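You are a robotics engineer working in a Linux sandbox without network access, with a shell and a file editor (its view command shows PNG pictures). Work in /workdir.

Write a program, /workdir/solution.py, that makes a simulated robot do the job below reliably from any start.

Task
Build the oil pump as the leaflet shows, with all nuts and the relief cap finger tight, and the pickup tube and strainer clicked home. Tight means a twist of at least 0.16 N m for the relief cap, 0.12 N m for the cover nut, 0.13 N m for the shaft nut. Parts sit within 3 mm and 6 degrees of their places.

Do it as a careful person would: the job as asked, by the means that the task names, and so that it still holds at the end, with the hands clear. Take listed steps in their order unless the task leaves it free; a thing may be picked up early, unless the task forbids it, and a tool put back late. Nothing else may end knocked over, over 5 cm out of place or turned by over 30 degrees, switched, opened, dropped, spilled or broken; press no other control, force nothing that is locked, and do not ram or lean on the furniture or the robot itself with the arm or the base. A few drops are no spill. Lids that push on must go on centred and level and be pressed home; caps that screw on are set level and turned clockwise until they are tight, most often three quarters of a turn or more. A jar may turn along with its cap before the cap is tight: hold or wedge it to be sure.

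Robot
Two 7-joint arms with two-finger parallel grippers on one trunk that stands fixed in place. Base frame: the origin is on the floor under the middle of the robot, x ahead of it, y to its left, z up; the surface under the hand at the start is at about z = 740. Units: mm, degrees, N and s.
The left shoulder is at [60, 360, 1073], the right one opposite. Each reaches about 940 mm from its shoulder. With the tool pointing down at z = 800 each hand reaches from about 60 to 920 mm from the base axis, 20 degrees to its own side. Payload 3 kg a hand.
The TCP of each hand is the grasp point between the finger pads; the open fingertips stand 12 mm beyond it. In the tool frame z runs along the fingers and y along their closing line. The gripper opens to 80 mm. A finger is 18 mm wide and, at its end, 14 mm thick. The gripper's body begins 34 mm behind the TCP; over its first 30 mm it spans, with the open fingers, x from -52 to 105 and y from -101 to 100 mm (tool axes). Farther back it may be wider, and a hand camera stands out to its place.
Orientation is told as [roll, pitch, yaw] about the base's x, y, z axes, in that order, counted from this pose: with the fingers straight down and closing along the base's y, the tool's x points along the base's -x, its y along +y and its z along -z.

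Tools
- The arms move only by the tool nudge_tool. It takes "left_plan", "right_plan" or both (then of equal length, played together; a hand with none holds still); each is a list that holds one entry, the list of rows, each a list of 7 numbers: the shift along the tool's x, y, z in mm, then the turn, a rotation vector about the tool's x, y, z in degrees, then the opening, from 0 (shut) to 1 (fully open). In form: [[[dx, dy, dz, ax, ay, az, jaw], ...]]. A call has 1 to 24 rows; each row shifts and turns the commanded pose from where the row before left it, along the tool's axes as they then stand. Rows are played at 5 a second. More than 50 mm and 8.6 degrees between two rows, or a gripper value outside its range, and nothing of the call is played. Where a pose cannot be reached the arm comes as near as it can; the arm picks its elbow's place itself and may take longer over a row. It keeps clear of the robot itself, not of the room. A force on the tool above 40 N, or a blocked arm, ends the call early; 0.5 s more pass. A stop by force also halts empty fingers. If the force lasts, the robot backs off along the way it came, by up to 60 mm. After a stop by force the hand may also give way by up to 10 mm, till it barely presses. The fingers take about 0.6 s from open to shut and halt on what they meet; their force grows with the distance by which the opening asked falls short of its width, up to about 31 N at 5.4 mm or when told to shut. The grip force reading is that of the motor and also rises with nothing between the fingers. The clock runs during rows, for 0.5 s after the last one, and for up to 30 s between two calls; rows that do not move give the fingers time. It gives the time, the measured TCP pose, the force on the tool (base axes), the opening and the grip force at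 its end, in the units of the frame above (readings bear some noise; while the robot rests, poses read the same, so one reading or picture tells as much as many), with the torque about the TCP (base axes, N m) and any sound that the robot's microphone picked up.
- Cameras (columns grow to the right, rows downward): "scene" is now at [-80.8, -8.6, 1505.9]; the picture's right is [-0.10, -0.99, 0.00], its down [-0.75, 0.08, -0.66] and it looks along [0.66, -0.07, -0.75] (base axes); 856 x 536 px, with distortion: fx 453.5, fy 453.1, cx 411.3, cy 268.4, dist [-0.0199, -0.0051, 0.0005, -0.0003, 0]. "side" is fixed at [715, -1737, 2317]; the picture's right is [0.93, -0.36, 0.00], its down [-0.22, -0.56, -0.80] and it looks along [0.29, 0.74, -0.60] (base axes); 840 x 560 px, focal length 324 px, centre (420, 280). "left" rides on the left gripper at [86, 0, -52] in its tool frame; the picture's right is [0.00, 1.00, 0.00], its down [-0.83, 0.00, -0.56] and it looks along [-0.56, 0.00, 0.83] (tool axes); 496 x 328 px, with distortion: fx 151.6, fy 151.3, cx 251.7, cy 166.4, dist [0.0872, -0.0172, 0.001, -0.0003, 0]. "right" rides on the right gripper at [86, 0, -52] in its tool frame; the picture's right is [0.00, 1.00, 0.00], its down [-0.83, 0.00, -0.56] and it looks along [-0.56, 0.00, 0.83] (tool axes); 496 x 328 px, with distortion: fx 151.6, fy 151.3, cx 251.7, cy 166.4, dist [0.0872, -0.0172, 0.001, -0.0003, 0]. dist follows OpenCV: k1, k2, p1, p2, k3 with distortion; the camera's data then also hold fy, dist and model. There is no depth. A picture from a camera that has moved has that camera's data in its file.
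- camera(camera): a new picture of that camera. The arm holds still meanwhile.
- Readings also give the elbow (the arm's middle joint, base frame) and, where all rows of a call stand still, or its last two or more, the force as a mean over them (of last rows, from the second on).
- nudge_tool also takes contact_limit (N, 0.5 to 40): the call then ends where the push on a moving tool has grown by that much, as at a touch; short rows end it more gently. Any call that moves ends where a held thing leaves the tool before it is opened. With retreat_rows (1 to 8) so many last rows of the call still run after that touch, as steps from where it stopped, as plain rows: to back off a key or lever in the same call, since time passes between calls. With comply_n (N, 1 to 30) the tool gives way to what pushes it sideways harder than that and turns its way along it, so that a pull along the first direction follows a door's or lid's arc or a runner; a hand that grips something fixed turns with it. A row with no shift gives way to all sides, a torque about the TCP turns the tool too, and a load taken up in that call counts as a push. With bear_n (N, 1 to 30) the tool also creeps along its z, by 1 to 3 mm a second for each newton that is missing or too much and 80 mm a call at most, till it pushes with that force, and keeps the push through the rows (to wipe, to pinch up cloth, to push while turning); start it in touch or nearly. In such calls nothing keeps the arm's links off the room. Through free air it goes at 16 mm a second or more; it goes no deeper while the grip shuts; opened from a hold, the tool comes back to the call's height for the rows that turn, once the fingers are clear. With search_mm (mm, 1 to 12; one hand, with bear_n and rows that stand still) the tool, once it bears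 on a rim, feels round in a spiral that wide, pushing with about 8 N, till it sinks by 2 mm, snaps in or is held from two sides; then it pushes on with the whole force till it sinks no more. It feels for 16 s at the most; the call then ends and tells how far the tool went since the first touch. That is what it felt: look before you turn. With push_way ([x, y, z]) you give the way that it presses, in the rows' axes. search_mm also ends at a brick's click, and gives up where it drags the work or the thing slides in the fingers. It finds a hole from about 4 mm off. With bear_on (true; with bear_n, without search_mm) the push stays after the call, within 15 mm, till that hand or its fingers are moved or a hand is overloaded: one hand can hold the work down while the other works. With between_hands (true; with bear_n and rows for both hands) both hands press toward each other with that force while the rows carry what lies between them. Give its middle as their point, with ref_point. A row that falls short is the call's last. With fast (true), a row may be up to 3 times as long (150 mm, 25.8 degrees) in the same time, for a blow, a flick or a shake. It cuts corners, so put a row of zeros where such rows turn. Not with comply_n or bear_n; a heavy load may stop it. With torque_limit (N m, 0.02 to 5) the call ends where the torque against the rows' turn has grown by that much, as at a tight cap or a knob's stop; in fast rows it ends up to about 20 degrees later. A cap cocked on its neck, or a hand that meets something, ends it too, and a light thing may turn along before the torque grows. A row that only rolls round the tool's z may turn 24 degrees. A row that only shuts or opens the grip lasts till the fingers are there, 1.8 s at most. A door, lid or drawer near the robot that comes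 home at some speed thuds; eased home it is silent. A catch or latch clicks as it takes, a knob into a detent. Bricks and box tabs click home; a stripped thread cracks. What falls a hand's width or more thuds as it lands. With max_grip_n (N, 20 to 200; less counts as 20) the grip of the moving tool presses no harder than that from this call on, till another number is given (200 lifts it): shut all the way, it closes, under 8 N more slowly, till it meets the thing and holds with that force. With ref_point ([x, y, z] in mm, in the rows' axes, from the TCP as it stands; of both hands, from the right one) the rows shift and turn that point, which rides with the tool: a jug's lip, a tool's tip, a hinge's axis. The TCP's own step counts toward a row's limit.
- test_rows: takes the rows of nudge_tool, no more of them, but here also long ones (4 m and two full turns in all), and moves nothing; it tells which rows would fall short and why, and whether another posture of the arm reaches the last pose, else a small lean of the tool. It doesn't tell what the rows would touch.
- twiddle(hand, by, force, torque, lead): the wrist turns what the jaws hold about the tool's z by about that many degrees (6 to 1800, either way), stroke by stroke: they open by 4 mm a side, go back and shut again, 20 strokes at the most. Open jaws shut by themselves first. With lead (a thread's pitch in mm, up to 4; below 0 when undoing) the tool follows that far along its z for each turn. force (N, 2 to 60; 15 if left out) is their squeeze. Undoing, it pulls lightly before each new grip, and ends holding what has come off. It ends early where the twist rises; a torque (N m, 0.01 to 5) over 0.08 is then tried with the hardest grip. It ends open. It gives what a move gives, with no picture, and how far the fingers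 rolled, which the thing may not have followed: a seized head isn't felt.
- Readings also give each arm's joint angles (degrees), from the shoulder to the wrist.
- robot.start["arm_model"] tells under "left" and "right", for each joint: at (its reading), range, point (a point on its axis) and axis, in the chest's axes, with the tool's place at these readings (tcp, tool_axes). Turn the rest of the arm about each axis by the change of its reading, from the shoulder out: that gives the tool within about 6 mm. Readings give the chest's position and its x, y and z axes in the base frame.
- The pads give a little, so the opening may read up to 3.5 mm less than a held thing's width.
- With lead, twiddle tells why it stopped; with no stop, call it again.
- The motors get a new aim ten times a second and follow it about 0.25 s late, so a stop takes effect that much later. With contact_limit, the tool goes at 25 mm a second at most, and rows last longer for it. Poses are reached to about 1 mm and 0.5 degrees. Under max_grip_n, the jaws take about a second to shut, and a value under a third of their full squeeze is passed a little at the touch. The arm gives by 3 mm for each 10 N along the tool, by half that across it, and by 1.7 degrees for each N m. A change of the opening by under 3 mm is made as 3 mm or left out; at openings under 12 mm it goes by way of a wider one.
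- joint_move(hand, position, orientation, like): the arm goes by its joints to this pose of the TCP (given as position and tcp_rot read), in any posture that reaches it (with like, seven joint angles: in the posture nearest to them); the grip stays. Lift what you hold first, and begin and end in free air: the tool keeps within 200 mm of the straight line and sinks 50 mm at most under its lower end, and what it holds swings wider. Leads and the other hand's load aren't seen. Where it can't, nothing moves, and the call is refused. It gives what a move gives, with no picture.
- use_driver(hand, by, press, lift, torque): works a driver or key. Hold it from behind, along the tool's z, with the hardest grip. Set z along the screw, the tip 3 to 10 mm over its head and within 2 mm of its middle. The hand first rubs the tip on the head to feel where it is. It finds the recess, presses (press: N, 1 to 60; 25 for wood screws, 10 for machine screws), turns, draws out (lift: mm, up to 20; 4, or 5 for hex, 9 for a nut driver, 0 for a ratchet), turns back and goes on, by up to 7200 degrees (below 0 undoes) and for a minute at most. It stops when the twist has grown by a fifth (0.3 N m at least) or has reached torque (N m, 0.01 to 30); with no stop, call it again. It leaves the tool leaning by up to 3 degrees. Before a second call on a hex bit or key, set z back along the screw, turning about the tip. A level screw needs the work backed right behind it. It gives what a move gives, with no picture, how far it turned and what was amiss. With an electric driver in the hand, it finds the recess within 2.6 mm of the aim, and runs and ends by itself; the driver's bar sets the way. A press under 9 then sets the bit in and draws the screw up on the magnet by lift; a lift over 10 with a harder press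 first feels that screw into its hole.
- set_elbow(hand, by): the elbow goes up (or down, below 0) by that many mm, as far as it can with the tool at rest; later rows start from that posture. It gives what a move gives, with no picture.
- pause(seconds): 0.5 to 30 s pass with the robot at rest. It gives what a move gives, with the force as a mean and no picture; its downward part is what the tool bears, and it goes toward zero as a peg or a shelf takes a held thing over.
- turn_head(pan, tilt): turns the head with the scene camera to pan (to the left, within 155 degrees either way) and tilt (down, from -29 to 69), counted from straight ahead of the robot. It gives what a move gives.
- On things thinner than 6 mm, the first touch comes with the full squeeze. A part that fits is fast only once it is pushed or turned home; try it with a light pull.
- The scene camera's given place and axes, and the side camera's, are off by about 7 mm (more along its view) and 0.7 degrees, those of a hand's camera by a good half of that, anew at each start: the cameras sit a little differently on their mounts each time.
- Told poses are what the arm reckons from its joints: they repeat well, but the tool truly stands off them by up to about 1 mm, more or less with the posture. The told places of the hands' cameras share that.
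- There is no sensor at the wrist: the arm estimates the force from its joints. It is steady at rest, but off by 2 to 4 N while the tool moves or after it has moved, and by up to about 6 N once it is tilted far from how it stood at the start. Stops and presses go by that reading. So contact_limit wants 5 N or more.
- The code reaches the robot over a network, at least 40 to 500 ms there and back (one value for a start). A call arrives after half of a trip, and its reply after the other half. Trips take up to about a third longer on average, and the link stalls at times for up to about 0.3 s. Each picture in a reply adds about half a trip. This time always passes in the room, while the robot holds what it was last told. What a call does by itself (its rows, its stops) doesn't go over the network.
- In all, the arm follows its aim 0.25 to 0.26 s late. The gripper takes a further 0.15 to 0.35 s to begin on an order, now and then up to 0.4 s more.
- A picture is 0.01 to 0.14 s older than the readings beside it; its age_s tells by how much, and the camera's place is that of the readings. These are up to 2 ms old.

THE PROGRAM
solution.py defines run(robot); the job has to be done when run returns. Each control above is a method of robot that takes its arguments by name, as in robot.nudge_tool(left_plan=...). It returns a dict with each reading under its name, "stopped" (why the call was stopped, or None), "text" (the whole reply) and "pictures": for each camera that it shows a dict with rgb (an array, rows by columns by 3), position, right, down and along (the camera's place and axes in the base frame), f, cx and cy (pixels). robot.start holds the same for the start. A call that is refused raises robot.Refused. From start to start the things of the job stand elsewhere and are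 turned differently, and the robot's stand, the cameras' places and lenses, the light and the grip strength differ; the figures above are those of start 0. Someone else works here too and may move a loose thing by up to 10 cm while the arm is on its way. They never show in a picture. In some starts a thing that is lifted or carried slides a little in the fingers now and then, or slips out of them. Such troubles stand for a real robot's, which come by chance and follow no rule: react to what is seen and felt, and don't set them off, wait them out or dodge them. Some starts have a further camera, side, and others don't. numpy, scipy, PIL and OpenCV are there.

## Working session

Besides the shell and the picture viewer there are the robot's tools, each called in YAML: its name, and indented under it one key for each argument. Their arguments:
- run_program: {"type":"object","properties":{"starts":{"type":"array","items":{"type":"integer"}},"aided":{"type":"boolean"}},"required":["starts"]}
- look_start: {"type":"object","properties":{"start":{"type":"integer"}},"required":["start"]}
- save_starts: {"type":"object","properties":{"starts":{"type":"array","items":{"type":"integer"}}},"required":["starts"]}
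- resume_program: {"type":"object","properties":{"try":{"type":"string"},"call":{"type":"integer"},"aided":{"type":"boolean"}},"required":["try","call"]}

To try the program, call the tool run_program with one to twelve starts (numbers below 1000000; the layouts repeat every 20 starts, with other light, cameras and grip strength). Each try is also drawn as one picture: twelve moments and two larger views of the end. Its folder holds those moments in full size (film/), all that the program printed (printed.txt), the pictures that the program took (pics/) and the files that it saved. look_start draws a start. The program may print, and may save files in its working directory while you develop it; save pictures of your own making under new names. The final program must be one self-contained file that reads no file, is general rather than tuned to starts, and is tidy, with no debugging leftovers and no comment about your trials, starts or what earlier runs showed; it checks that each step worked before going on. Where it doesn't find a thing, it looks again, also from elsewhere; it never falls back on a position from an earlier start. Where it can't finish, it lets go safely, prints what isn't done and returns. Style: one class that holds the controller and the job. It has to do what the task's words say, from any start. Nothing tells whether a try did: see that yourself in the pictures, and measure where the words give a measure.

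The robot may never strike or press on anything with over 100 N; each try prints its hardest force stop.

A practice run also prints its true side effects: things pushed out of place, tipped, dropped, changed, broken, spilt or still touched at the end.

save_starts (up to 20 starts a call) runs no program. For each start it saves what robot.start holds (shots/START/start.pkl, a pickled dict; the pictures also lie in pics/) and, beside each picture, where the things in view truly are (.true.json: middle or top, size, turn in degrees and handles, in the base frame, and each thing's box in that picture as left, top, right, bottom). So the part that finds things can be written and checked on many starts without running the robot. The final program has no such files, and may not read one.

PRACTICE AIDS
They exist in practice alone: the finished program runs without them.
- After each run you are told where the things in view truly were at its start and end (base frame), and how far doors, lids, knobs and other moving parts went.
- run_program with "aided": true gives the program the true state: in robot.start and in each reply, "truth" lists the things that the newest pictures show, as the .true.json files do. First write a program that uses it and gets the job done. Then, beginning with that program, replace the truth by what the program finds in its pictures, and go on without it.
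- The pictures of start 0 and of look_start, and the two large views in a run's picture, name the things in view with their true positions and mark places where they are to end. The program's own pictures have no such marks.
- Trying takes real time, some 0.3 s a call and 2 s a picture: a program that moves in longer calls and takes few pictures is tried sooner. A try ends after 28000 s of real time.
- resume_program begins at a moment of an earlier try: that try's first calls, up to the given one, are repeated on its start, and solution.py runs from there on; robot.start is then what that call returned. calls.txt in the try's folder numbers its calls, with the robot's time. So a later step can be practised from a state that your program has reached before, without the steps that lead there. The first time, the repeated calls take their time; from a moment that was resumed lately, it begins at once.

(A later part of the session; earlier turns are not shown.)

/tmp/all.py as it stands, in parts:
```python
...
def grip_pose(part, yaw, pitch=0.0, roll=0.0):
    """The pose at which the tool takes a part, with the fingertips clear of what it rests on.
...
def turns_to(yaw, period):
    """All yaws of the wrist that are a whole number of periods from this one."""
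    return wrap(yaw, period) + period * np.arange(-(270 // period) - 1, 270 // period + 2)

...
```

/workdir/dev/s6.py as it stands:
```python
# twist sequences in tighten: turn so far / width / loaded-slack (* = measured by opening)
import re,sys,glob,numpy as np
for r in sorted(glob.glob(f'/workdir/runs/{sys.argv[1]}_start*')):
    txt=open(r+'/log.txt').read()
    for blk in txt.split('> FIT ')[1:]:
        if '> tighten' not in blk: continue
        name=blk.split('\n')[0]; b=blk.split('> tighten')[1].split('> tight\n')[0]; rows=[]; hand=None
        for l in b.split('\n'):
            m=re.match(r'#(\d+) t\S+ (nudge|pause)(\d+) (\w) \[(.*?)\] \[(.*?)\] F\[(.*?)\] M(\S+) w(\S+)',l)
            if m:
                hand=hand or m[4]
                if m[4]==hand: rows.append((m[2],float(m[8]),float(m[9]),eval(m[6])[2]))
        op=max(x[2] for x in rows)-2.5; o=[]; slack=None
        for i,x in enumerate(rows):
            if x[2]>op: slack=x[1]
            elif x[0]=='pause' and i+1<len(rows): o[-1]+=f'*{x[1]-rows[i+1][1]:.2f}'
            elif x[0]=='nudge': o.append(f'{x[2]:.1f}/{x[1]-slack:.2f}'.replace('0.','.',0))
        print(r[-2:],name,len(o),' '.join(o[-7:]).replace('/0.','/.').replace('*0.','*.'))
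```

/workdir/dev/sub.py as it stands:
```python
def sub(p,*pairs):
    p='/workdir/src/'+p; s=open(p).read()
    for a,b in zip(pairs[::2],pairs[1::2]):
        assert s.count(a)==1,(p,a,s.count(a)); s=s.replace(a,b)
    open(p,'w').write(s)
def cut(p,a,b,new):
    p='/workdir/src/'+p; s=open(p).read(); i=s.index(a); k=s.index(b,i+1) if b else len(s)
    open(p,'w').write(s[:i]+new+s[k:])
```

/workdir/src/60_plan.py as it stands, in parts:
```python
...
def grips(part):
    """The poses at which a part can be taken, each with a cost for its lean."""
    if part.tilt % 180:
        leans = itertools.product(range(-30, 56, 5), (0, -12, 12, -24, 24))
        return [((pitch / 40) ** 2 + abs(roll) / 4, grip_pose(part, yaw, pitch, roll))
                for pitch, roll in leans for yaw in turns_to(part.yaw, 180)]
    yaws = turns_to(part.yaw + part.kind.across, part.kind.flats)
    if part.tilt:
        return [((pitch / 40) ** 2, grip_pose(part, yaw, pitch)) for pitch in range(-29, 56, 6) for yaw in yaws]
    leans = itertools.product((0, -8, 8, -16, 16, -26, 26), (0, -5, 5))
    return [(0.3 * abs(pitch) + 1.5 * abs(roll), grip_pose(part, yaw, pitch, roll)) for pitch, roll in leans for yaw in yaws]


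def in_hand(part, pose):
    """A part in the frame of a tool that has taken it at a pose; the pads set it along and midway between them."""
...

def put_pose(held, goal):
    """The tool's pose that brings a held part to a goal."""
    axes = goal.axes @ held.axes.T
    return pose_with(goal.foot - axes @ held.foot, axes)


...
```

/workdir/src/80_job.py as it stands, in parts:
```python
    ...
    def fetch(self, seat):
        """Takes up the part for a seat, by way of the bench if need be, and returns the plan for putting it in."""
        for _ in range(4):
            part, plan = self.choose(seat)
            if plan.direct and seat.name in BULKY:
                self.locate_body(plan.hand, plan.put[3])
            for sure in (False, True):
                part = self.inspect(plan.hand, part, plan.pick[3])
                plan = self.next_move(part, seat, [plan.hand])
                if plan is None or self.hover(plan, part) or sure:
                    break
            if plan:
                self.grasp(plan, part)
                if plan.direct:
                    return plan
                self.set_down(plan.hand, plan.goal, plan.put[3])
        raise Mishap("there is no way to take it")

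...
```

```bash
cd /workdir; cat > /tmp/e.py <<'EOF'
exec(open('/workdir/dev/sub.py').read())
sub('60_plan.py','''        return [((pitch / 40) ** 2 + abs(roll) / 4, grip_pose(part, yaw, pitch, roll))
                for pitch, roll in leans for yaw in turns_to(part.yaw, 180)]
''','''        return [((pitch / 40) ** 2 + abs(roll) / 4, pose) for pitch, roll in leans for yaw in turns_to(part.yaw, 180)
                for pose in [grip_pose(part, yaw, pitch, roll)] if bite(in_hand(part, pose)) > 2.5]
''','''def put_pose(''','''def bite(held):
    """How far the pads reach past the axis of a part that they have taken as it lay."""
    return np.abs(held.axes[:, 0]) @ [9, 0, 12] - held.axes[:, 0] @ held.foot


def put_pose(''')
EOF
python /tmp/e.py
(python dev/z6.py 0 > /tmp/a0 2>&1 & python dev/z6.py 1 > /tmp/a1 2>&1; wait); cat /tmp/a0 /tmp/a1
```

```text
7 bush 13 
   RELAY 180>108 l c2.0 [364, 16, 756, -141, 49, 0]->[420, 43, 760, -90, -23, 0] t9
   RELAY 80>19 r c4.3 [420, 26, 758, 90, -5, 0]->[421, 40, 770, 180, 56, 0] t12
   0>0 l c3.6 [420, 40, 770, -80, 0, 0]->[492, -69, 816, -80, 0, 0] t13
3 cover nut 16 
   RELAY 180>108 r c1.9 [496, -277, 756, 157, 43, 0]->[487, -207, 756, 135, -29, 0] t1
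   RELAY 110>110 r c3.3 [475, -196, 760, -40, 5, 11]->[474, -200, 760, 0, 5, 0] t15
   RELAY 110>32 r c2.3 [470, -200, 756, 180, 50, 0]->[482, -202, 761, 135, -28, 0] t16
   0>0 r c4.8 [480, -200, 756, 75, 0, 0]->[532, -104, 807, 51, 0, 0] t16
2 shaft nut 18 
   RELAY 180>108 r c2.2 [635, -253, 756, 15, -29, 0]->[480, -210, 757, -90, 43, 0] t1
   RELAY 110>110 r c0.4 [480, -194, 754, 90, -5, 0]->[474, -200, 754, 180, -5, 0] t16
   RELAY 110>34 r c2.2 [471, -200, 756, 180, 45, 0]->[480, -202, 762, 90, -31, 0] t17
   0>0 r c3.3 [480, -200, 756, 90, 0, 0]->[579, -16, 848, 198, 0, 0] t18
4 bush 19 
   RELAY 80>80 l c1.5 [767, 0, 758, -174, 20, 0]->[498, 40, 758, 0, 20, 0] t17
   RELAY 80>19 l c1.3 [495, 40, 758, 0, -30, 0]->[508, 40, 771, 0, 31, 0] t18
   0>0 r c3.6 [510, 40, 770, 80, 0, 0]->[612, -159, 816, 79, 0, 0] t19
10 short gear 5 
   RELAY 113>90 r c1.1 [560, -76, 754, 113, 5, 0]->[455, 70, 765, 0, 28, 0] t3
   RELAY 90>0.0 r c2.7 [450, 70, 763, 180, 45, 0]->[482, 68, 803, 130, -45, 0] t5
   0>0 r c0.2 [480, 70, 804, 40, 0, 0]->[711, -76, 809, 42, 0, 0] t5
13 spring 15 
   RELAY 90>90 l c0.7 [751, 133, 754, -31, -5, 0]->[494, 190, 754, -180, -5, 0] t14
   RELAY 90>11 l c3.5 [491, 190, 756, -180, 50, 0]->[515, 190, 779, -180, -29, 0] t14
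   0>0 l c0.7 [510, 190, 778, -50, 0, 0]->[610, -68, 808, -50, 0, 0] t15
14 relief cap 2 
   RELAY 180>108 r c2.7 [618, -173, 756, -56, 43, 0]->[690, -80, 761, 135, -29, 0] t1
   RELAY 90>24 r c3.1 [686, -76, 761, 135, 30, 0]->[691, -81, 768, 135, -36, 0] t2
   0>0 r c3.7 [690, -80, 763, 135, 0, 0]->[525, -134, 804, 163, 0, 0] t2
5 tube 2 
   RELAY 180>108 l c2.4 [853, 270, 756, -168, 49, 0]->[455, 190, 773, -180, -23, 0] t1
   77.1>0 r c2.1 [442, 190, 770, 180, 40, 0]->[558, -5, 871, 70, -37, 0] t2
9 relief cap 3 
   RELAY 90>24 l c8.6 [744, 132, 763, -130, -10, 12]->[632, -48, 767, 45, 56, 0] t3
   0>0 r c3.9 [630, -50, 763, 165, 0, 0]->[420, -151, 804, 96, 0, 0] t3
8 long gear 4 
   RELAY 103>0.0 r c5.3 [533, 71, 756, -18, 50, 0]->[566, 39, 807, 10, -53, 0] t3
   0>0 r c2.5 [570, 40, 809, 30, 0, 0]->[408, -88, 814, 27, 0, 0] t4
12 plunger 1 
   RELAY 90>16 l c2.8 [467, 195, 756, -68, -30, 0]->[424, 250, 772, 0, 44, 0] t0
   0>0 r c1.7 [420, 250, 771, 90, 0, 0]->[510, -268, 805, 90, 0, 0] t1
15 dowel 2 
   RELAY 90>7 l c3.6 [433, 9, 756, -28, -25, 0]->[450, -59, 781, -90, 58, 0] t1
   0>0 r c1.2 [450, -50, 782, 20, 0, 0]->[533, 119, 796, 23, 0, 0] t2
```

```bash
cd /workdir; sed -i 's/        for _ in range(4):\n            part, plan = self.choose/X/' src/80_job.py; python - <<'EOF'
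exec(open('/workdir/dev/sub.py').read())
sub('80_job.py','''        for _ in range(4):
            part, plan''','''        for _ in range(5):
            part, plan''')
EOF
./mk.sh dev/hook.py dev/full.py
```

```text
(no output)
```

run_program:
  starts: [101,103,105,106,111,112,113,115,116,117,118,119]
  aided: true

```text
start 101: the program ran to its end; ended at 1600 s after 682 calls; force stops 0; side effects: none; picture: runs/028_start101/film.png
truly, at the start (base frame, mm): oil pump body middle [600.0, -132.0, 772.0], turned 2.0 degrees; dowel middle [530.0, 210.0, 765.0], turned -97.0 degrees; dowel middle [524.0, 161.0, 765.0], turned -97.0 degrees; long-shaft gear middle [668.0, 272.0, 790.0], turned -14.0 degrees; short-shaft gear middle [672.0, 62.0, 759.0], turned 82.0 degrees; relief plunger middle [700.0, 145.0, 753.0], turned -111.0 degrees; relief spring middle [497.0, -11.0, 758.0], turned 120.0 degrees; pump cover middle [645.0, -407.0, 752.0], turned -175.0 degrees; flanged bush middle [426.0, 211.0, 752.0], turned 115.0 degrees; flanged bush middle [748.0, -119.0, 752.0], turned 40.0 degrees; drive gear middle [427.0, -111.0, 750.0], turned -23.0 degrees; relief cap middle [427.0, 71.0, 755.0], turned -34.0 degrees; cover nut middle [553.0, -253.0, 745.0], turned -34.0 degrees; cover nut middle [524.0, -333.0, 745.0], turned 11.0 degrees; cover nut middle [411.0, -205.0, 745.0], turned -146.0 degrees; cover nut middle [517.0, -380.0, 745.0], turned -75.0 degrees
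truly, at the end (base frame, mm): oil pump body middle [600.0, -133.0, 772.0], turned 2.0 degrees; dowel middle [523.0, -136.0, 775.0], turned -94.0 degrees; long-shaft gear middle [558.0, -135.0, 795.0], turned -71.0 degrees; short-shaft gear middle [595.0, -134.0, 778.0], turned 167.0 degrees; pump cover middle [576.0, -134.0, 792.0], turned 2.0 degrees; flanged bush middle [558.0, -135.0, 799.0], turned 104.0 degrees; flanged bush middle [595.0, -134.0, 799.0], turned 35.0 degrees; drive gear middle [559.0, -135.0, 822.0], turned -75.0 degrees; relief cap middle [674.0, -131.0, 796.0], turned -28.0 degrees; cover nut middle [635.0, -171.0, 796.0], turned 39.0 degrees; cover nut middle [518.0, -97.0, 796.0], turned 39.0 degrees; cover nut middle [632.0, -93.0, 796.0], turned -176.0 degrees; cover nut middle [521.0, -175.0, 796.0], turned -71.0 degrees; shaft nut middle [558.0, -135.0, 837.0], turned -120.0 degrees; pickup tube middle [590.0, -100.0, 832.0], turned -108.0 degrees; strainer middle [590.0, -100.0, 870.0], turned 7.0 degrees
survey t138 n19 [('short gear', 113, 0.64)]
  #112 set down short gear 90
  #126 set down short gear 0.0
  #170 SLID plunger tool [-0.1, 0.9, -0.1] tilt 4
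  #582 SLID drive gear tool [0.2, 0.4, 3.9] tilt 0
  #681 proud strainer 1.4
The pump is built.
feels 
end t1599 cpu117 calls682

start 103: the program ran to its end; ended at 1673 s after 709 calls; force stops 0; side effects: none; picture: runs/028_start103/film.png
truly, at the start (base frame, mm): oil pump body middle [565.0, -64.0, 772.0], turned -179.0 degrees; dowel middle [649.0, 303.0, 765.0], turned -87.0 degrees; dowel middle [652.0, 253.0, 765.0], turned -87.0 degrees; long-shaft gear middle [583.0, 68.0, 790.0], turned 115.0 degrees; short-shaft gear middle [493.0, 122.0, 773.0], turned -108.0 degrees; relief plunger middle [573.0, 135.0, 753.0], turned 139.0 degrees; relief spring middle [679.0, 29.0, 758.0], turned 111.0 degrees; pump cover middle [760.0, -169.0, 752.0], turned 99.0 degrees; flanged bush middle [526.0, 332.0, 752.0], turned -51.0 degrees; flanged bush middle [551.0, 398.0, 752.0], turned 34.0 degrees; drive gear middle [605.0, -192.0, 750.0], turned 54.0 degrees; relief cap middle [728.0, -13.0, 755.0], turned 107.0 degrees; cover nut middle [559.0, -315.0, 745.0], turned -145.0 degrees; cover nut middle [774.0, -291.0, 745.0], turned 150.0 degrees; cover nut middle [498.0, -276.0, 745.0], turned 41.0 degrees; cover nut middle [674.0, -281.0, 745.0], turned 138.0 degrees
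truly, at the end (base frame, mm): oil pump body middle [564.0, -65.0, 772.0], turned -179.0 degrees; dowel middle [533.0, -56.0, 775.0], turned -100.0 degrees; long-shaft gear middle [605.0, -64.0, 795.0], turned 41.0 degrees; short-shaft gear middle [569.0, -64.0, 778.0], turned -61.0 degrees; pump cover middle [586.0, -64.0, 792.0], turned -179.0 degrees; flanged bush middle [569.0, -64.0, 799.0], turned -66.0 degrees; drive gear middle [605.0, -65.0, 822.0], turned 36.0 degrees; relief cap middle [490.0, -66.0, 796.0], turned -19.0 degrees; cover nut middle [644.0, -103.0, 796.0], turned -145.0 degrees; cover nut middle [529.0, -26.0, 796.0], turned 154.0 degrees; cover nut middle [643.0, -25.0, 796.0], turned 46.0 degrees; cover nut middle [530.0, -104.0, 796.0], turned 119.0 degrees; shaft nut middle [605.0, -64.0, 837.0], turned -39.0 degrees; pickup tube middle [572.0, -98.0, 832.0], turned -106.0 degrees; strainer middle [572.0, -98.0, 870.0], turned -18.0 degrees; turbine shaft middle [510.0, -850.0, 836.0], turned -90.0 degrees
survey t136 n19 [('long gear', 0, 0.45)]
  #659 hover doubt tube
  #663 hover doubt tube
  #707 proud strainer 2.0
The pump is built.
feels cover bush
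end t1673 cpu113 calls709

start 105: the program ran to its end; ended at 1530 s after 688 calls; force stops 1, the hardest at 40 N; side effects: none; picture: runs/028_start105/film.png
truly, at the start (base frame, mm): oil pump body middle [545.0, 28.0, 772.0], turned -170.0 degrees; dowel middle [631.0, 338.0, 765.0], turned -91.0 degrees; dowel middle [631.0, 288.0, 765.0], turned -91.0 degrees; long-shaft gear middle [494.0, 308.0, 790.0], turned 22.0 degrees; short-shaft gear middle [450.0, 189.0, 773.0], turned 57.0 degrees; relief plunger middle [697.0, 46.0, 753.0], turned 96.0 degrees; relief spring middle [412.0, -13.0, 758.0], turned -26.0 degrees; pump cover middle [737.0, -255.0, 752.0], turned -114.0 degrees; flanged bush middle [556.0, 145.0, 752.0], turned 86.0 degrees; flanged bush middle [536.0, 404.0, 752.0], turned 100.0 degrees; drive gear middle [728.0, -93.0, 750.0], turned 169.0 degrees; relief cap middle [513.0, -172.0, 755.0], turned -85.0 degrees; cover nut middle [589.0, -106.0, 745.0], turned 38.0 degrees; cover nut middle [541.0, -404.0, 745.0], turned -151.0 degrees; cover nut middle [612.0, -351.0, 745.0], turned 67.0 degrees; cover nut middle [470.0, -76.0, 745.0], turned -34.0 degrees
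truly, at the end (base frame, mm): oil pump body middle [544.0, 28.0, 772.0], turned -170.0 degrees; long-shaft gear middle [584.0, 35.0, 795.0], turned 7.0 degrees; short-shaft gear middle [549.0, 29.0, 778.0], turned 105.0 degrees; pump cover middle [567.0, 32.0, 792.0], turned -170.0 degrees; flanged bush middle [549.0, 29.0, 799.0], turned -14.0 degrees; drive gear middle [585.0, 35.0, 822.0], turned -167.0 degrees; relief cap middle [471.0, 15.0, 796.0], turned -70.0 degrees; cover nut middle [616.0, 80.0, 796.0], turned -5.0 degrees; cover nut middle [630.0, 4.0, 796.0], turned -137.0 degrees; cover nut middle [518.0, -17.0, 796.0], turned 68.0 degrees; cover nut middle [504.0, 60.0, 796.0], turned 43.0 degrees; shaft nut middle [584.0, 35.0, 837.0], turned -55.0 degrees; pickup tube middle [558.0, -3.0, 832.0], turned -129.0 degrees; strainer middle [558.0, -3.0, 870.0], turned 8.0 degrees; turbine shaft middle [510.0, -850.0, 836.0], turned -90.0 degrees; shaft stand middle [510.0, -850.0, 750.0], turned -90.0 degrees
survey t129 n19 []
  #136 hover doubt plunger
  #230 SLID bush tool [-1.1, -0.7, 0.1] tilt 3
  #687 proud strainer 1.4
The pump is built.
feels plunger cover bush nut strainer
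end t1530 cpu88 calls688

start 106: the program ran to its end; ended at 1652 s after 744 calls; force stops 0; side effects: none; picture: runs/028_start106/film.png
truly, at the start (base frame, mm): oil pump body middle [614.0, -53.0, 772.0], turned -89.0 degrees; dowel middle [630.0, 322.0, 765.0], turned -96.0 degrees; dowel middle [624.0, 272.0, 765.0], turned -96.0 degrees; long-shaft gear middle [518.0, 166.0, 790.0], turned 126.0 degrees; short-shaft gear middle [738.0, -55.0, 773.0], turned -16.0 degrees; relief plunger middle [758.0, 133.0, 753.0], turned -24.0 degrees; relief spring middle [507.0, -126.0, 758.0], turned -81.0 degrees; pump cover middle [673.0, -298.0, 752.0], turned -178.0 degrees; flanged bush middle [467.0, 244.0, 752.0], turned 125.0 degrees; flanged bush middle [549.0, 78.0, 752.0], turned -138.0 degrees; drive gear middle [758.0, -163.0, 750.0], turned -63.0 degrees; relief cap middle [857.0, 294.0, 755.0], turned 128.0 degrees; cover nut middle [469.0, 28.0, 745.0], turned -40.0 degrees; cover nut middle [443.0, -22.0, 745.0], turned -133.0 degrees; cover nut middle [645.0, -469.0, 745.0], turned -164.0 degrees; cover nut middle [464.0, -182.0, 745.0], turned 132.0 degrees
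truly, at the end (base frame, mm): oil pump body middle [612.0, -52.0, 772.0], turned -87.0 degrees; dowel middle [604.0, -84.0, 775.0], turned -82.0 degrees; dowel middle [607.0, 24.0, 775.0], turned -52.0 degrees; long-shaft gear middle [609.0, -12.0, 795.0], turned 43.0 degrees; short-shaft gear middle [611.0, -47.0, 778.0], turned 55.0 degrees; pump cover middle [610.0, -30.0, 792.0], turned -86.0 degrees; flanged bush middle [609.0, -12.0, 799.0], turned 129.0 degrees; flanged bush middle [611.0, -48.0, 799.0], turned 177.0 degrees; drive gear middle [609.0, -12.0, 822.0], turned -141.0 degrees; relief cap middle [616.0, -126.0, 796.0], turned 153.0 degrees; cover nut middle [575.0, -89.0, 796.0], turned 9.0 degrees; cover nut middle [646.0, 30.0, 796.0], turned -171.0 degrees; cover nut middle [568.0, 25.0, 796.0], turned -101.0 degrees; cover nut middle [653.0, -84.0, 796.0], turned 155.0 degrees; shaft nut middle [609.0, -12.0, 837.0], turned 53.0 degrees; pickup tube middle [644.0, -43.0, 832.0], turned 170.0 degrees
survey t130 n19 []
short gear: it slipped out of the fingers
  #110 recover right
  #110 search [696, -33, 924]
   found [('short gear', [739, -54, 773], 0, 0.59)]
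  #163 SLID plunger tool [2.0, -1.7, -0.1] tilt 2
  #192 set down relief cap 0.0
  #264 proud bush 1.5
bush: it slipped out of the fingers
  #271 recover left
  #272 search [552, 70, 869]
   found [('bush', [543, 76, 752], 0, 0.88)]
  #295 proud bush 1.3
  #638 set down shaft nut 0.0
  #743 proud strainer 1.2
The pump is built.
feels plunger bush nut tube strainer
end t1652 cpu98 calls744

start 111: the program ran to its end; ended at 1850 s after 726 calls; force stops 1, the hardest at 40 N; side effects: none; picture: runs/028_start111/film.png
truly, at the start (base frame, mm): oil pump body middle [685.0, -114.0, 772.0], turned -78.0 degrees; dowel middle [581.0, 221.0, 765.0], turned -95.0 degrees; dowel middle [576.0, 171.0, 765.0], turned -95.0 degrees; long-shaft gear middle [437.0, 215.0, 790.0], turned -98.0 degrees; short-shaft gear middle [567.0, -114.0, 773.0], turned 112.0 degrees; relief plunger middle [505.0, 228.0, 753.0], turned 97.0 degrees; relief spring middle [768.0, 150.0, 758.0], turned 97.0 degrees; pump cover middle [704.0, -494.0, 752.0], turned 42.0 degrees; flanged bush middle [459.0, -41.0, 752.0], turned 21.0 degrees; flanged bush middle [409.0, -89.0, 752.0], turned 7.0 degrees; drive gear middle [567.0, -309.0, 750.0], turned -160.0 degrees; relief cap middle [438.0, 95.0, 755.0], turned 0.0 degrees; cover nut middle [478.0, -127.0, 745.0], turned 153.0 degrees; cover nut middle [742.0, -286.0, 745.0], turned -120.0 degrees; cover nut middle [687.0, -258.0, 745.0], turned -88.0 degrees; cover nut middle [642.0, -245.0, 745.0], turned -84.0 degrees
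truly, at the end (base frame, mm): oil pump body middle [684.0, -114.0, 772.0], turned -78.0 degrees; dowel middle [681.0, -146.0, 775.0], turned -105.0 degrees; long-shaft gear middle [676.0, -74.0, 795.0], turned -156.0 degrees; pump cover middle [679.0, -92.0, 792.0], turned -79.0 degrees; flanged bush middle [682.0, -109.0, 799.0], turned 8.0 degrees; drive gear middle [676.0, -74.0, 822.0], turned -148.0 degrees; relief cap middle [699.0, -186.0, 796.0], turned 21.0 degrees; cover nut middle [729.0, -139.0, 796.0], turned 121.0 degrees; cover nut middle [629.0, -43.0, 796.0], turned -32.0 degrees; cover nut middle [706.0, -28.0, 796.0], turned -163.0 degrees; cover nut middle [652.0, -155.0, 796.0], turned -105.0 degrees; shaft nut middle [676.0, -74.0, 837.0], turned -103.0 degrees; pickup tube middle [714.0, -100.0, 832.0], turned 147.0 degrees; strainer middle [714.0, -100.0, 870.0], turned -30.0 degrees
survey t153 n19 []
  #162 set down spring 0.0
  #275 SLID cover nut tool [0.4, 0.0, -0.4] tilt 3
  #355 set down cover nut 0.0
  #666 set down tube 77.1
  #724 proud strainer 1.8
The pump is built.
feels dowel
end t1850 cpu133 calls726

start 112: the program ran to its end; ended at 1525 s after 698 calls; force stops 1, the hardest at 40 N; side effects: none; picture: runs/028_start112/film.png
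truly, at the start (base frame, mm): oil pump body middle [510.0, -193.0, 772.0], turned -90.0 degrees; dowel middle [471.0, 114.0, 765.0], turned -99.0 degrees; dowel middle [464.0, 65.0, 765.0], turned -99.0 degrees; long-shaft gear middle [410.0, 208.0, 790.0], turned -101.0 degrees; short-shaft gear middle [613.0, -81.0, 773.0], turned -77.0 degrees; relief plunger middle [474.0, 180.0, 753.0], turned -45.0 degrees; relief spring middle [522.0, 210.0, 758.0], turned 150.0 degrees; pump cover middle [667.0, -257.0, 752.0], turned 91.0 degrees; flanged bush middle [378.0, 144.0, 752.0], turned -155.0 degrees; flanged bush middle [636.0, 118.0, 752.0], turned 172.0 degrees; drive gear middle [653.0, -459.0, 750.0], turned -24.0 degrees; relief cap middle [401.0, -280.0, 755.0], turned -11.0 degrees; cover nut middle [416.0, -339.0, 745.0], turned -128.0 degrees; cover nut middle [386.0, -213.0, 745.0], turned -125.0 degrees; cover nut middle [572.0, -419.0, 745.0], turned 133.0 degrees; cover nut middle [572.0, -533.0, 745.0], turned -64.0 degrees
truly, at the end (base frame, mm): oil pump body middle [507.0, -191.0, 772.0], turned -92.0 degrees; dowel middle [497.0, -221.0, 775.0], turned -67.0 degrees; dowel middle [509.0, -114.0, 775.0], turned -118.0 degrees; long-shaft gear middle [508.0, -150.0, 795.0], turned -156.0 degrees; pump cover middle [508.0, -167.0, 792.0], turned -92.0 degrees; flanged bush middle [507.0, -185.0, 799.0], turned 170.0 degrees; drive gear middle [508.0, -150.0, 822.0], turned -160.0 degrees; relief cap middle [505.0, -265.0, 796.0], turned 113.0 degrees; cover nut middle [467.0, -224.0, 796.0], turned -177.0 degrees; cover nut middle [471.0, -110.0, 796.0], turned -167.0 degrees; cover nut middle [545.0, -226.0, 796.0], turned 147.0 degrees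; cover nut middle [549.0, -112.0, 796.0], turned -56.0 degrees; shaft nut middle [508.0, -150.0, 837.0], turned 133.0 degrees; pickup tube middle [540.0, -183.0, 832.0], turned 109.0 degrees; strainer middle [540.0, -183.0, 870.0], turned -85.0 degrees; tray middle [680.0, 620.0, 757.0], turned -90.0 degrees
survey t128 n19 []
plunger: the right arm did not arrive: stopped in row 2 (right hand): the force on the tool passed its limit at 40 N (the readings are from after the stop); the commanded pose is now the measured one
  #134 recover right
  #143 SLID plunger tool [0.4, 0.7, -0.4] tilt 4
  #226 SLID bush tool [0.9, 0.0, -1.1] tilt 3
  #697 proud strainer 1.3
The pump is built.
feels cover bush nut tube
end t1525 cpu90 calls698

start 113: the program ran to its end; ended at 1404 s after 670 calls; force stops 0; side effects: none; picture: runs/028_start113/film.png
truly, at the start (base frame, mm): oil pump body middle [610.0, 7.0, 772.0], turned -90.0 degrees; dowel middle [638.0, 355.0, 765.0], turned -90.0 degrees; dowel middle [638.0, 305.0, 765.0], turned -90.0 degrees; long-shaft gear middle [578.0, 134.0, 790.0], turned 86.0 degrees; short-shaft gear middle [777.0, 295.0, 773.0], turned -74.0 degrees; relief plunger middle [754.0, -23.0, 753.0], turned 47.0 degrees; relief spring middle [739.0, 140.0, 758.0], turned -75.0 degrees; pump cover middle [744.0, -195.0, 752.0], turned 57.0 degrees; flanged bush middle [497.0, 274.0, 752.0], turned -146.0 degrees; flanged bush middle [748.0, 435.0, 752.0], turned 102.0 degrees; drive gear middle [520.0, -178.0, 750.0], turned -94.0 degrees; relief cap middle [494.0, 95.0, 755.0], turned 16.0 degrees; cover nut middle [473.0, -391.0, 745.0], turned -111.0 degrees; cover nut middle [708.0, -38.0, 745.0], turned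 109.0 degrees; cover nut middle [476.0, -12.0, 745.0], turned 51.0 degrees; cover nut middle [513.0, -82.0, 745.0], turned 40.0 degrees
truly, at the end (base frame, mm): oil pump body middle [608.0, 6.0, 772.0], turned -91.0 degrees; dowel middle [599.0, -24.0, 775.0], turned -94.0 degrees; pump cover middle [609.0, 29.0, 792.0], turned -91.0 degrees; flanged bush middle [608.0, 11.0, 799.0], turned 91.0 degrees; drive gear middle [609.0, 47.0, 822.0], turned -141.0 degrees; relief cap middle [607.0, -68.0, 796.0], turned -170.0 degrees; cover nut middle [647.0, -28.0, 796.0], turned -89.0 degrees; cover nut middle [569.0, -27.0, 796.0], turned 8.0 degrees; cover nut middle [571.0, 87.0, 796.0], turned 17.0 degrees; cover nut middle [649.0, 86.0, 796.0], turned -113.0 degrees; shaft nut middle [609.0, 47.0, 837.0], turned 173.0 degrees; pickup tube middle [641.0, 14.0, 832.0], turned -171.0 degrees; strainer middle [641.0, 14.0, 870.0], turned 5.0 degrees; turbine shaft middle [510.0, -800.0, 836.0], turned -90.0 degrees; shaft stand middle [510.0, -800.0, 750.0], turned -90.0 degrees
survey t108 n19 [('long gear', 0, 0.42)]
  #139 SLID plunger tool [0.1, -0.7, -0.9] tilt 3
  #647 hover doubt strainer
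The pump is built.
feels cover nut
end t1404 cpu119 calls670

start 115: the program ran to its end; ended at 2683 s after 1369 calls; force stops 3, the hardest at 40 N; side effects: none; picture: runs/028_start115/film.png
truly, at the start (base frame, mm): oil pump body middle [537.0, 42.0, 772.0], turned -87.0 degrees; dowel middle [591.0, 371.0, 765.0], turned -89.0 degrees; dowel middle [592.0, 321.0, 765.0], turned -89.0 degrees; long-shaft gear middle [817.0, 348.0, 790.0], turned -75.0 degrees; short-shaft gear middle [719.0, 127.0, 773.0], turned 85.0 degrees; relief plunger middle [714.0, 12.0, 753.0], turned 33.0 degrees; relief spring middle [490.0, 169.0, 758.0], turned 115.0 degrees; pump cover middle [617.0, -192.0, 752.0], turned -43.0 degrees; flanged bush middle [434.0, 325.0, 752.0], turned 97.0 degrees; flanged bush middle [471.0, 256.0, 752.0], turned 101.0 degrees; drive gear middle [397.0, 55.0, 750.0], turned -146.0 degrees; relief cap middle [646.0, 11.0, 755.0], turned 64.0 degrees; cover nut middle [681.0, -41.0, 745.0], turned 180.0 degrees; cover nut middle [397.0, -166.0, 745.0], turned 115.0 degrees; cover nut middle [635.0, -318.0, 745.0], turned 176.0 degrees; cover nut middle [592.0, -340.0, 745.0], turned -133.0 degrees
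truly, at the end (base frame, mm): oil pump body middle [533.0, 37.0, 772.0], turned -88.0 degrees; dowel middle [525.0, 6.0, 775.0], turned -88.0 degrees; long-shaft gear middle [531.0, 78.0, 795.0], turned -45.0 degrees; short-shaft gear middle [533.0, 42.0, 778.0], turned 32.0 degrees; pump cover middle [532.0, 60.0, 792.0], turned -88.0 degrees; flanged bush middle [532.0, 42.0, 799.0], turned 103.0 degrees; drive gear middle [531.0, 78.0, 822.0], turned 130.0 degrees; relief cap middle [535.0, -37.0, 796.0], turned 72.0 degrees; cover nut middle [495.0, 2.0, 796.0], turned -168.0 degrees; cover nut middle [573.0, 4.0, 796.0], turned 98.0 degrees; cover nut middle [492.0, 116.0, 796.0], turned -54.0 degrees; cover nut middle [570.0, 118.0, 796.0], turned -169.0 degrees; shaft nut middle [531.0, 78.0, 837.0], turned 86.0 degrees; pickup tube middle [565.0, 46.0, 832.0], turned -167.0 degrees; strainer middle [565.0, 46.0, 870.0], turned 1.0 degrees; turbine shaft middle [460.0, -800.0, 836.0], turned -90.0 degrees
survey t126 n19 []
  #216 proud cover 1.4
shaft nut: it did not get tight
  #764 recover left
  #765 take again shaft nut
shaft nut: it did not get tight
  #941 recover left
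  #942 take again shaft nut
shaft nut: it did not get tight
  #1110 recover left
  #1111 take again shaft nut
shaft nut: it did not get tight
  #1292 recover left
  #1293 take again shaft nut
  #1368 proud strainer 1.4
The pump is built.
feels plunger
end t2683 cpu92 calls1369

start 116: the program ran to its end; ended at 1529 s after 701 calls; force stops 0; side effects: none; picture: runs/028_start116/film.png
truly, at the start (base frame, mm): oil pump body middle [696.0, -112.0, 772.0], turned 92.0 degrees; dowel middle [643.0, 334.0, 765.0], turned -90.0 degrees; dowel middle [643.0, 284.0, 765.0], turned -90.0 degrees; long-shaft gear middle [711.0, 107.0, 790.0], turned 7.0 degrees; short-shaft gear middle [634.0, 99.0, 773.0], turned -165.0 degrees; relief plunger middle [551.0, 246.0, 753.0], turned -146.0 degrees; relief spring middle [757.0, 35.0, 758.0], turned 71.0 degrees; pump cover middle [697.0, -351.0, 752.0], turned -167.0 degrees; flanged bush middle [808.0, 237.0, 752.0], turned -74.0 degrees; flanged bush middle [484.0, 304.0, 752.0], turned 36.0 degrees; drive gear middle [582.0, -199.0, 750.0], turned -78.0 degrees; relief cap middle [502.0, -60.0, 755.0], turned -68.0 degrees; cover nut middle [461.0, -145.0, 745.0], turned -133.0 degrees; cover nut middle [469.0, 77.0, 745.0], turned -140.0 degrees; cover nut middle [590.0, -83.0, 745.0], turned -148.0 degrees; cover nut middle [487.0, -298.0, 745.0], turned 150.0 degrees
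truly, at the end (base frame, mm): oil pump body middle [696.0, -111.0, 772.0], turned 92.0 degrees; dowel middle [703.0, -80.0, 775.0], turned -85.0 degrees; dowel middle [698.0, -188.0, 775.0], turned -86.0 degrees; long-shaft gear middle [697.0, -152.0, 795.0], turned -158.0 degrees; short-shaft gear middle [696.0, -116.0, 778.0], turned 107.0 degrees; pump cover middle [696.0, -134.0, 792.0], turned 92.0 degrees; flanged bush middle [696.0, -116.0, 799.0], turned -6.0 degrees; flanged bush middle [697.0, -152.0, 799.0], turned 58.0 degrees; drive gear middle [697.0, -152.0, 822.0], turned 24.0 degrees; relief cap middle [693.0, -37.0, 796.0], turned -48.0 degrees; cover nut middle [655.0, -78.0, 796.0], turned -145.0 degrees; cover nut middle [660.0, -192.0, 796.0], turned 131.0 degrees; cover nut middle [733.0, -76.0, 796.0], turned -109.0 degrees; cover nut middle [737.0, -190.0, 796.0], turned -159.0 degrees; shaft nut middle [697.0, -152.0, 837.0], turned -107.0 degrees; pickup tube middle [662.0, -120.0, 832.0], turned -77.0 degrees
survey t120 n19 []
  #78 set down dowel 0.0
  #123 SLID short gear tool [2.3, -0.3, 0.2] tilt 0
  #138 SLID long gear tool [-0.0, 1.8, -0.4] tilt 8
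bush: it slipped out of the fingers
  #234 recover right
  #235 search [514, 263, 851]
   found [('bush', [484, 304, 752], 0, 0.87)]
  #254 SLID bush tool [2.6, 0.6, 0.5] tilt 0
  #263 proud bush 1.2
  #675 proud tube 1.4
  #699 proud strainer 2.3
The pump is built.
feels cap bush bush nut nut tube
end t1528 cpu116 calls701

start 117: the program ran to its end; ended at 1466 s after 678 calls; force stops 0; side effects: none; picture: runs/028_start117/film.png
truly, at the start (base frame, mm): oil pump body middle [510.0, -21.0, 772.0], turned 71.0 degrees; dowel middle [688.0, 305.0, 765.0], turned -90.0 degrees; dowel middle [688.0, 255.0, 765.0], turned -90.0 degrees; long-shaft gear middle [672.0, 6.0, 790.0], turned 137.0 degrees; short-shaft gear middle [855.0, 188.0, 773.0], turned 107.0 degrees; relief plunger middle [484.0, 122.0, 753.0], turned 98.0 degrees; relief spring middle [803.0, -42.0, 758.0], turned -36.0 degrees; pump cover middle [763.0, -374.0, 752.0], turned -7.0 degrees; flanged bush middle [561.0, 168.0, 752.0], turned 46.0 degrees; flanged bush middle [812.0, 369.0, 752.0], turned -175.0 degrees; drive gear middle [678.0, -95.0, 750.0], turned 167.0 degrees; relief cap middle [561.0, 283.0, 755.0], turned -154.0 degrees; cover nut middle [580.0, -283.0, 745.0], turned -44.0 degrees; cover nut middle [598.0, -346.0, 745.0], turned 62.0 degrees; cover nut middle [711.0, -168.0, 745.0], turned 72.0 degrees; cover nut middle [507.0, -492.0, 745.0], turned -110.0 degrees
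truly, at the end (base frame, mm): oil pump body middle [510.0, -22.0, 772.0], turned 71.0 degrees; dowel middle [485.0, -94.0, 775.0], turned -88.0 degrees; dowel middle [528.0, 5.0, 775.0], turned -90.0 degrees; long-shaft gear middle [497.0, -60.0, 795.0], turned 106.0 degrees; short-shaft gear middle [508.0, -26.0, 778.0], turned 53.0 degrees; pump cover middle [503.0, -43.0, 792.0], turned 71.0 degrees; flanged bush middle [497.0, -60.0, 799.0], turned 59.0 degrees; flanged bush middle [509.0, -26.0, 799.0], turned -174.0 degrees; drive gear middle [497.0, -60.0, 822.0], turned 103.0 degrees; relief cap middle [533.0, 49.0, 796.0], turned -128.0 degrees; cover nut middle [484.0, 23.0, 796.0], turned -55.0 degrees; cover nut middle [521.0, -110.0, 796.0], turned 62.0 degrees; cover nut middle [558.0, -2.0, 796.0], turned 171.0 degrees; cover nut middle [447.0, -85.0, 796.0], turned -131.0 degrees; shaft nut middle [497.0, -60.0, 838.0], turned 89.0 degrees; pickup tube middle [476.0, -18.0, 832.0], turned 108.0 degrees
survey t118 n19 []
  #112 SLID short gear tool [-0.0, 0.1, 0.1] tilt 8
  #125 hover doubt long gear
  #129 hover doubt long gear
  #161 SLID spring tool [0.7, 0.1, -0.3] tilt 8
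relief cap: it is no longer where it was seen
  #171 recover left
  #172 search [561, 284, 756]
   found [('relief cap', [486, 331, 756], 0, 0.76)]
  #676 proud strainer 1.6
The pump is built.
feels gear cap nut tube strainer
end t1466 cpu98 calls678

start 118: the program ran to its end; ended at 1637 s after 737 calls; force stops 0; side effects: none; picture: runs/028_start118/film.png
truly, at the start (base frame, mm): oil pump body middle [685.0, -206.0, 772.0], turned -19.0 degrees; dowel middle [634.0, 146.0, 765.0], turned -89.0 degrees; dowel middle [635.0, 96.0, 765.0], turned -89.0 degrees; long-shaft gear middle [785.0, 100.0, 790.0], turned -130.0 degrees; short-shaft gear middle [526.0, 195.0, 773.0], turned 27.0 degrees; relief plunger middle [485.0, -147.0, 753.0], turned 147.0 degrees; relief spring middle [498.0, -57.0, 758.0], turned -179.0 degrees; pump cover middle [725.0, -423.0, 752.0], turned 110.0 degrees; flanged bush middle [795.0, 26.0, 752.0], turned -4.0 degrees; flanged bush middle [849.0, 213.0, 752.0], turned 51.0 degrees; drive gear middle [547.0, -460.0, 750.0], turned 122.0 degrees; relief cap middle [490.0, -221.0, 755.0], turned -155.0 degrees; cover nut middle [627.0, -623.0, 745.0], turned -144.0 degrees; cover nut middle [523.0, -644.0, 745.0], turned -162.0 degrees; cover nut middle [455.0, -506.0, 745.0], turned -9.0 degrees; cover nut middle [570.0, -566.0, 745.0], turned -162.0 degrees
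truly, at the end (base frame, mm): oil pump body middle [684.0, -206.0, 772.0], turned -19.0 degrees; long-shaft gear middle [645.0, -193.0, 795.0], turned 123.0 degrees; short-shaft gear middle [679.0, -205.0, 778.0], turned 33.0 degrees; pump cover middle [662.0, -199.0, 792.0], turned -19.0 degrees; flanged bush middle [679.0, -205.0, 799.0], turned -133.0 degrees; drive gear middle [645.0, -193.0, 822.0], turned 124.0 degrees; relief cap middle [754.0, -231.0, 796.0], turned -48.0 degrees; cover nut middle [621.0, -144.0, 796.0], turned -105.0 degrees; cover nut middle [703.0, -254.0, 796.0], turned -162.0 degrees; cover nut middle [729.0, -181.0, 796.0], turned 96.0 degrees; cover nut middle [595.0, -217.0, 796.0], turned -151.0 degrees; shaft nut middle [645.0, -193.0, 837.0], turned -161.0 degrees; pickup tube middle [687.0, -173.0, 832.0], turned -140.0 degrees; strainer middle [687.0, -173.0, 870.0], turned -48.0 degrees
  #72 search [784, 99, 790]
   found [('long gear', [783, 100, 790], 0, 0.4)]
survey t176 n19 [('long gear', 0, 0.4)]
  #133 hover doubt long gear
  #137 hover doubt long gear
  #139 set down long gear 0.0
  #148 hover doubt long gear
  #229 set down cover 0
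  #260 SLID bush tool [0.1, -0.2, -0.2] tilt 8
  #274 set down bush 0.0
  #684 set down tube 77.1
  #735 proud strainer 1.3
The pump is built.
feels 
end t1637 cpu147 calls737

start 119: the program ran to its end; ended at 1384 s after 595 calls; force stops 0; side effects: none; picture: runs/028_start119/film.png
truly, at the start (base frame, mm): oil pump body middle [701.0, -82.0, 772.0], turned 98.0 degrees; dowel middle [681.0, 243.0, 765.0], turned -88.0 degrees; dowel middle [682.0, 193.0, 765.0], turned -88.0 degrees; long-shaft gear middle [553.0, 4.0, 790.0], turned 50.0 degrees; short-shaft gear middle [821.0, 88.0, 773.0], turned -104.0 degrees; relief plunger middle [618.0, 70.0, 753.0], turned -130.0 degrees; relief spring middle [604.0, -78.0, 758.0], turned 169.0 degrees; pump cover middle [800.0, -417.0, 752.0], turned -64.0 degrees; flanged bush middle [843.0, 336.0, 752.0], turned 17.0 degrees; flanged bush middle [597.0, 207.0, 752.0], turned 18.0 degrees; drive gear middle [562.0, -251.0, 750.0], turned 2.0 degrees; relief cap middle [831.0, 234.0, 755.0], turned 68.0 degrees; cover nut middle [560.0, -89.0, 745.0], turned 159.0 degrees; cover nut middle [821.0, -144.0, 745.0], turned 101.0 degrees; cover nut middle [547.0, -516.0, 745.0], turned -129.0 degrees; cover nut middle [665.0, -332.0, 745.0], turned -11.0 degrees
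truly, at the end (base frame, mm): oil pump body middle [699.0, -82.0, 772.0], turned 97.0 degrees; dowel middle [704.0, -51.0, 775.0], turned -91.0 degrees; dowel middle [709.0, -159.0, 775.0], turned -112.0 degrees; long-shaft gear middle [704.0, -123.0, 795.0], turned 53.0 degrees; short-shaft gear middle [700.0, -87.0, 778.0], turned -129.0 degrees; pump cover middle [702.0, -105.0, 792.0], turned 97.0 degrees; flanged bush middle [700.0, -88.0, 799.0], turned 44.0 degrees; flanged bush middle [704.0, -123.0, 799.0], turned -5.0 degrees; drive gear middle [562.0, -251.0, 750.0], turned 2.0 degrees; relief cap middle [690.0, -9.0, 796.0], turned 78.0 degrees; cover nut middle [671.0, -166.0, 796.0], turned 73.0 degrees; cover nut middle [821.0, -144.0, 745.0], turned 101.0 degrees; cover nut middle [748.0, -157.0, 796.0], turned -36.0 degrees; cover nut middle [657.0, -53.0, 796.0], turned 29.0 degrees; shaft nut middle [668.0, -275.0, 745.0], turned -106.0 degrees; pickup tube middle [562.0, -150.0, 759.0], turned 174.0 degrees
survey t132 n19 [('short gear', 113, 0.44)]
  #78 set down dowel 0.0
short gear: there is no way to take it
  #114 recover left
  #115 search [824, 77, 759]
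   found [('short gear', [819, 86, 773], 0, 0.6)]
  #131 SLID short gear tool [0.2, 0.2, 0.5] tilt 8
  #425 set down cover nut 0.0
cover nut: there is no way to take it
  #503 recover right
  #504 search [820, -144, 746]
   found [('cover nut', [820, -145, 746], 0, 0.84)]
cover nut: there is no way to take it
  #514 recover left
  #514 search [820, -145, 746]
   found [('cover nut', [820, -144, 746], 0, 0.86)]
cover nut: there is no way to take it
  #526 recover right
  #526 search [820, -144, 746]
   found [('cover nut', [820, -145, 746], 0, 0.87)]
cover nut: there is no way to take it
  #536 recover left
  #536 search [820, -145, 746]
   found [('cover nut', [820, -145, 746], 0, 0.85)]
cover nut: there is no way to take it
  #547 recover right
  #547 search [820, -145, 746]
   found [('cover nut', [820, -145, 746], 0, 0.85)]
cover nut: there is no way to take it
  #559 recover left
  #559 search [820, -145, 746]
   found [('cover nut', [820, -144, 746], 0, 0.85)]
cover nut: there is no way to take it
  #572 recover right
  #572 search [820, -144, 746]
   found [('cover nut', [820, -144, 746], 0, 0.86)]
cover nut: there is no way to take it
  #582 recover left
  #582 search [820, -144, 746]
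   found [('cover nut', [820, -145, 746], 0, 0.85)]
cover nut: there is no way to take it
  #593 recover right
Not fitted: cover nut, drive gear, shaft nut, tube, strainer
feels 
end t1384 cpu194 calls595
```

```bash
cd /workdir; python dev/s6.py 028 | grep -E "shaft|cap"; grep -n "passed its limit" runs/028*/log.txt | cut -c1-200
```

```text
01 relief cap 6 5 29.4/-0.11 29.4/-0.12 29.4/-0.09 29.4/.24*.24 29.4/.41*.40
01 shaft nut 15 4 18.3/.02 18.3/.04 18.3/.41*.34 19.5/.20*.22
03 relief cap 6 6 29.6/.05 29.6/.07 29.6/.11 29.6/.26*.19 29.2/.22*.15 31.8/.79*.94
03 shaft nut 15 7 18.1/-0.06 18.1/.04 18.1/.21*.13 18.1/.08 18.1/.15*.06 18.5/.41*.31 19.6/.40*.32
05 relief cap 6 6 29.4/-0.03 29.4/.06 29.4/.16 29.4/.24*.14 29.4/.18*.15 31.7/.89*.88
05 shaft nut 15 9 18.2/-0.19 18.2/-0.15 18.2/-0.05 18.2/.42*.27 18.6/.39*.18 18.6/.43*.44 20.2/.25*.31
06 relief cap 6 6 29.5/-0.17 29.5/-0.03 29.5/-0.14 29.5/.25*.21 29.5/.20*.25 31.7/.88*.81
06 shaft nut 15 4 18.3/.24*.00 18.3/-0.02 18.5/.28*.27 19.1/.58*.51
11 relief cap 6 6 29.5/.00 29.5/-0.12 29.5/.02 29.5/.10 29.5/.27*.40 31.6/.88*.89
11 shaft nut 15 11 18.2/.13 18.2/.09 18.2/.30*.09 18.5/.13 18.5/.14*.13 18.6/.26*.20 19.1/.17*.29
12 relief cap 6 7 29.4/-0.09 29.4/-0.20 29.4/-0.09 29.4/-0.09 29.4/.07 29.4/.30*.30 30.8/.95*1.01
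12 shaft nut 15 7 18.2/.18*.00 18.2/.13 18.2/.03 18.2/.11 18.2/.15*.17 18.2/.44*.39 18.5/.48*.24
13 relief cap 6 6 29.6/.10 29.6/.19*-0.04 29.6/.00 29.6/.07 29.6/.21*.29 32.0/.70*.62
13 shaft nut 15 4 18.3/-0.05 18.3/.10 18.3/.02 19.1/.33*.36
15 relief cap 6 6 29.8/-0.01 29.8/.04 29.8/.03 29.8/.16 29.8/.22*.28 31.9/.71*.65
runs/028_start105/log.txt:184:#148 t301.4 nudge3 l [472.9, 15.0, 802.7] [0.3, 0.1, -119.4] F[-0.5, 0.6, -0.6] M0.2 w14.7 g40 j[17, 27, 20, 128, -21, 26, -64] {'bear_n': 10, 'search_mm': 3.5, 'push_way
runs/028_start111/log.txt:504:#407 t1079.1 nudge3 l [632.1, -43.7, 805.7] [-0.1, 0.0, 17.0] F[1.3, 1.8, -2.2] M0.0 w15.4 g37 j[35, 46, 0, 89, 0, 44, 51]  stopped in row 2 (left hand): the force on the
runs/028_start112/log.txt:164:#134 t270.9 nudge11 r [511.3, -149.1, 857.1] [0.1, -0.1, 85.5] F[1.2, -0.5, 0.5] M0.05 w10.4 g0 j[23, 13, 1, 137, 0, 28, -60]  stopped in row 2 (right hand): the force on
runs/028_start115/log.txt:759:#624 t1410.4 nudge3 r [532.2, 82.0, 850.1] [0.2, -20.2, 81.4] F[0.4, -3.3, -2.0] M0.02 w18.5 g29 j[32, 30, 11, 116, 22, 19, -61]  stopped in row 3 (left hand): the force 
runs/028_start115/log.txt:934:#783 t1686.7 pause0 l [535.7, 123.7, 826.7] [1.4, -58.2, -90.3] F[-0.6, 2.0, 1.6] M0.24 w0.0 g0 j[58, 36, -46, 130, 102, 76, -150] {'seconds': 0.5} stopped (left hand): t
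runs/028_start115/log.txt:935:#783 t1686.7 pause0 r [530.8, 82.1, 849.9] [0.8, -20.6, 108.3] F[-2.1, -1.3, -2.7] M0.09 w18.2 g29 j[34, 32, 6, 109, 28, 34, -92] {'seconds': 0.5} stopped (left hand): th
runs/028_start115/log.txt:1133:#961 t1981.3 nudge2 r [530.9, 80.3, 849.9] [1.6, -20.9, 108.3] F[-1.9, -2.7, -0.7] M0.16 w18.2 g29 j[32, 32, 8, 109, 27, 35, -91]  stopped in row 1 (left hand): the forcTraceback (most recent call last):
  File "/workdir/dev/s6.py", line 17, in <module>
    elif x[0]=='nudge': o.append(f'{x[2]:.1f}/{x[1]-slack:.2f}'.replace('0.','.',0))
                                               ~~~~^~~~~~
TypeError: unsupported operand type(s) for -: 'float' and 'NoneType'
```

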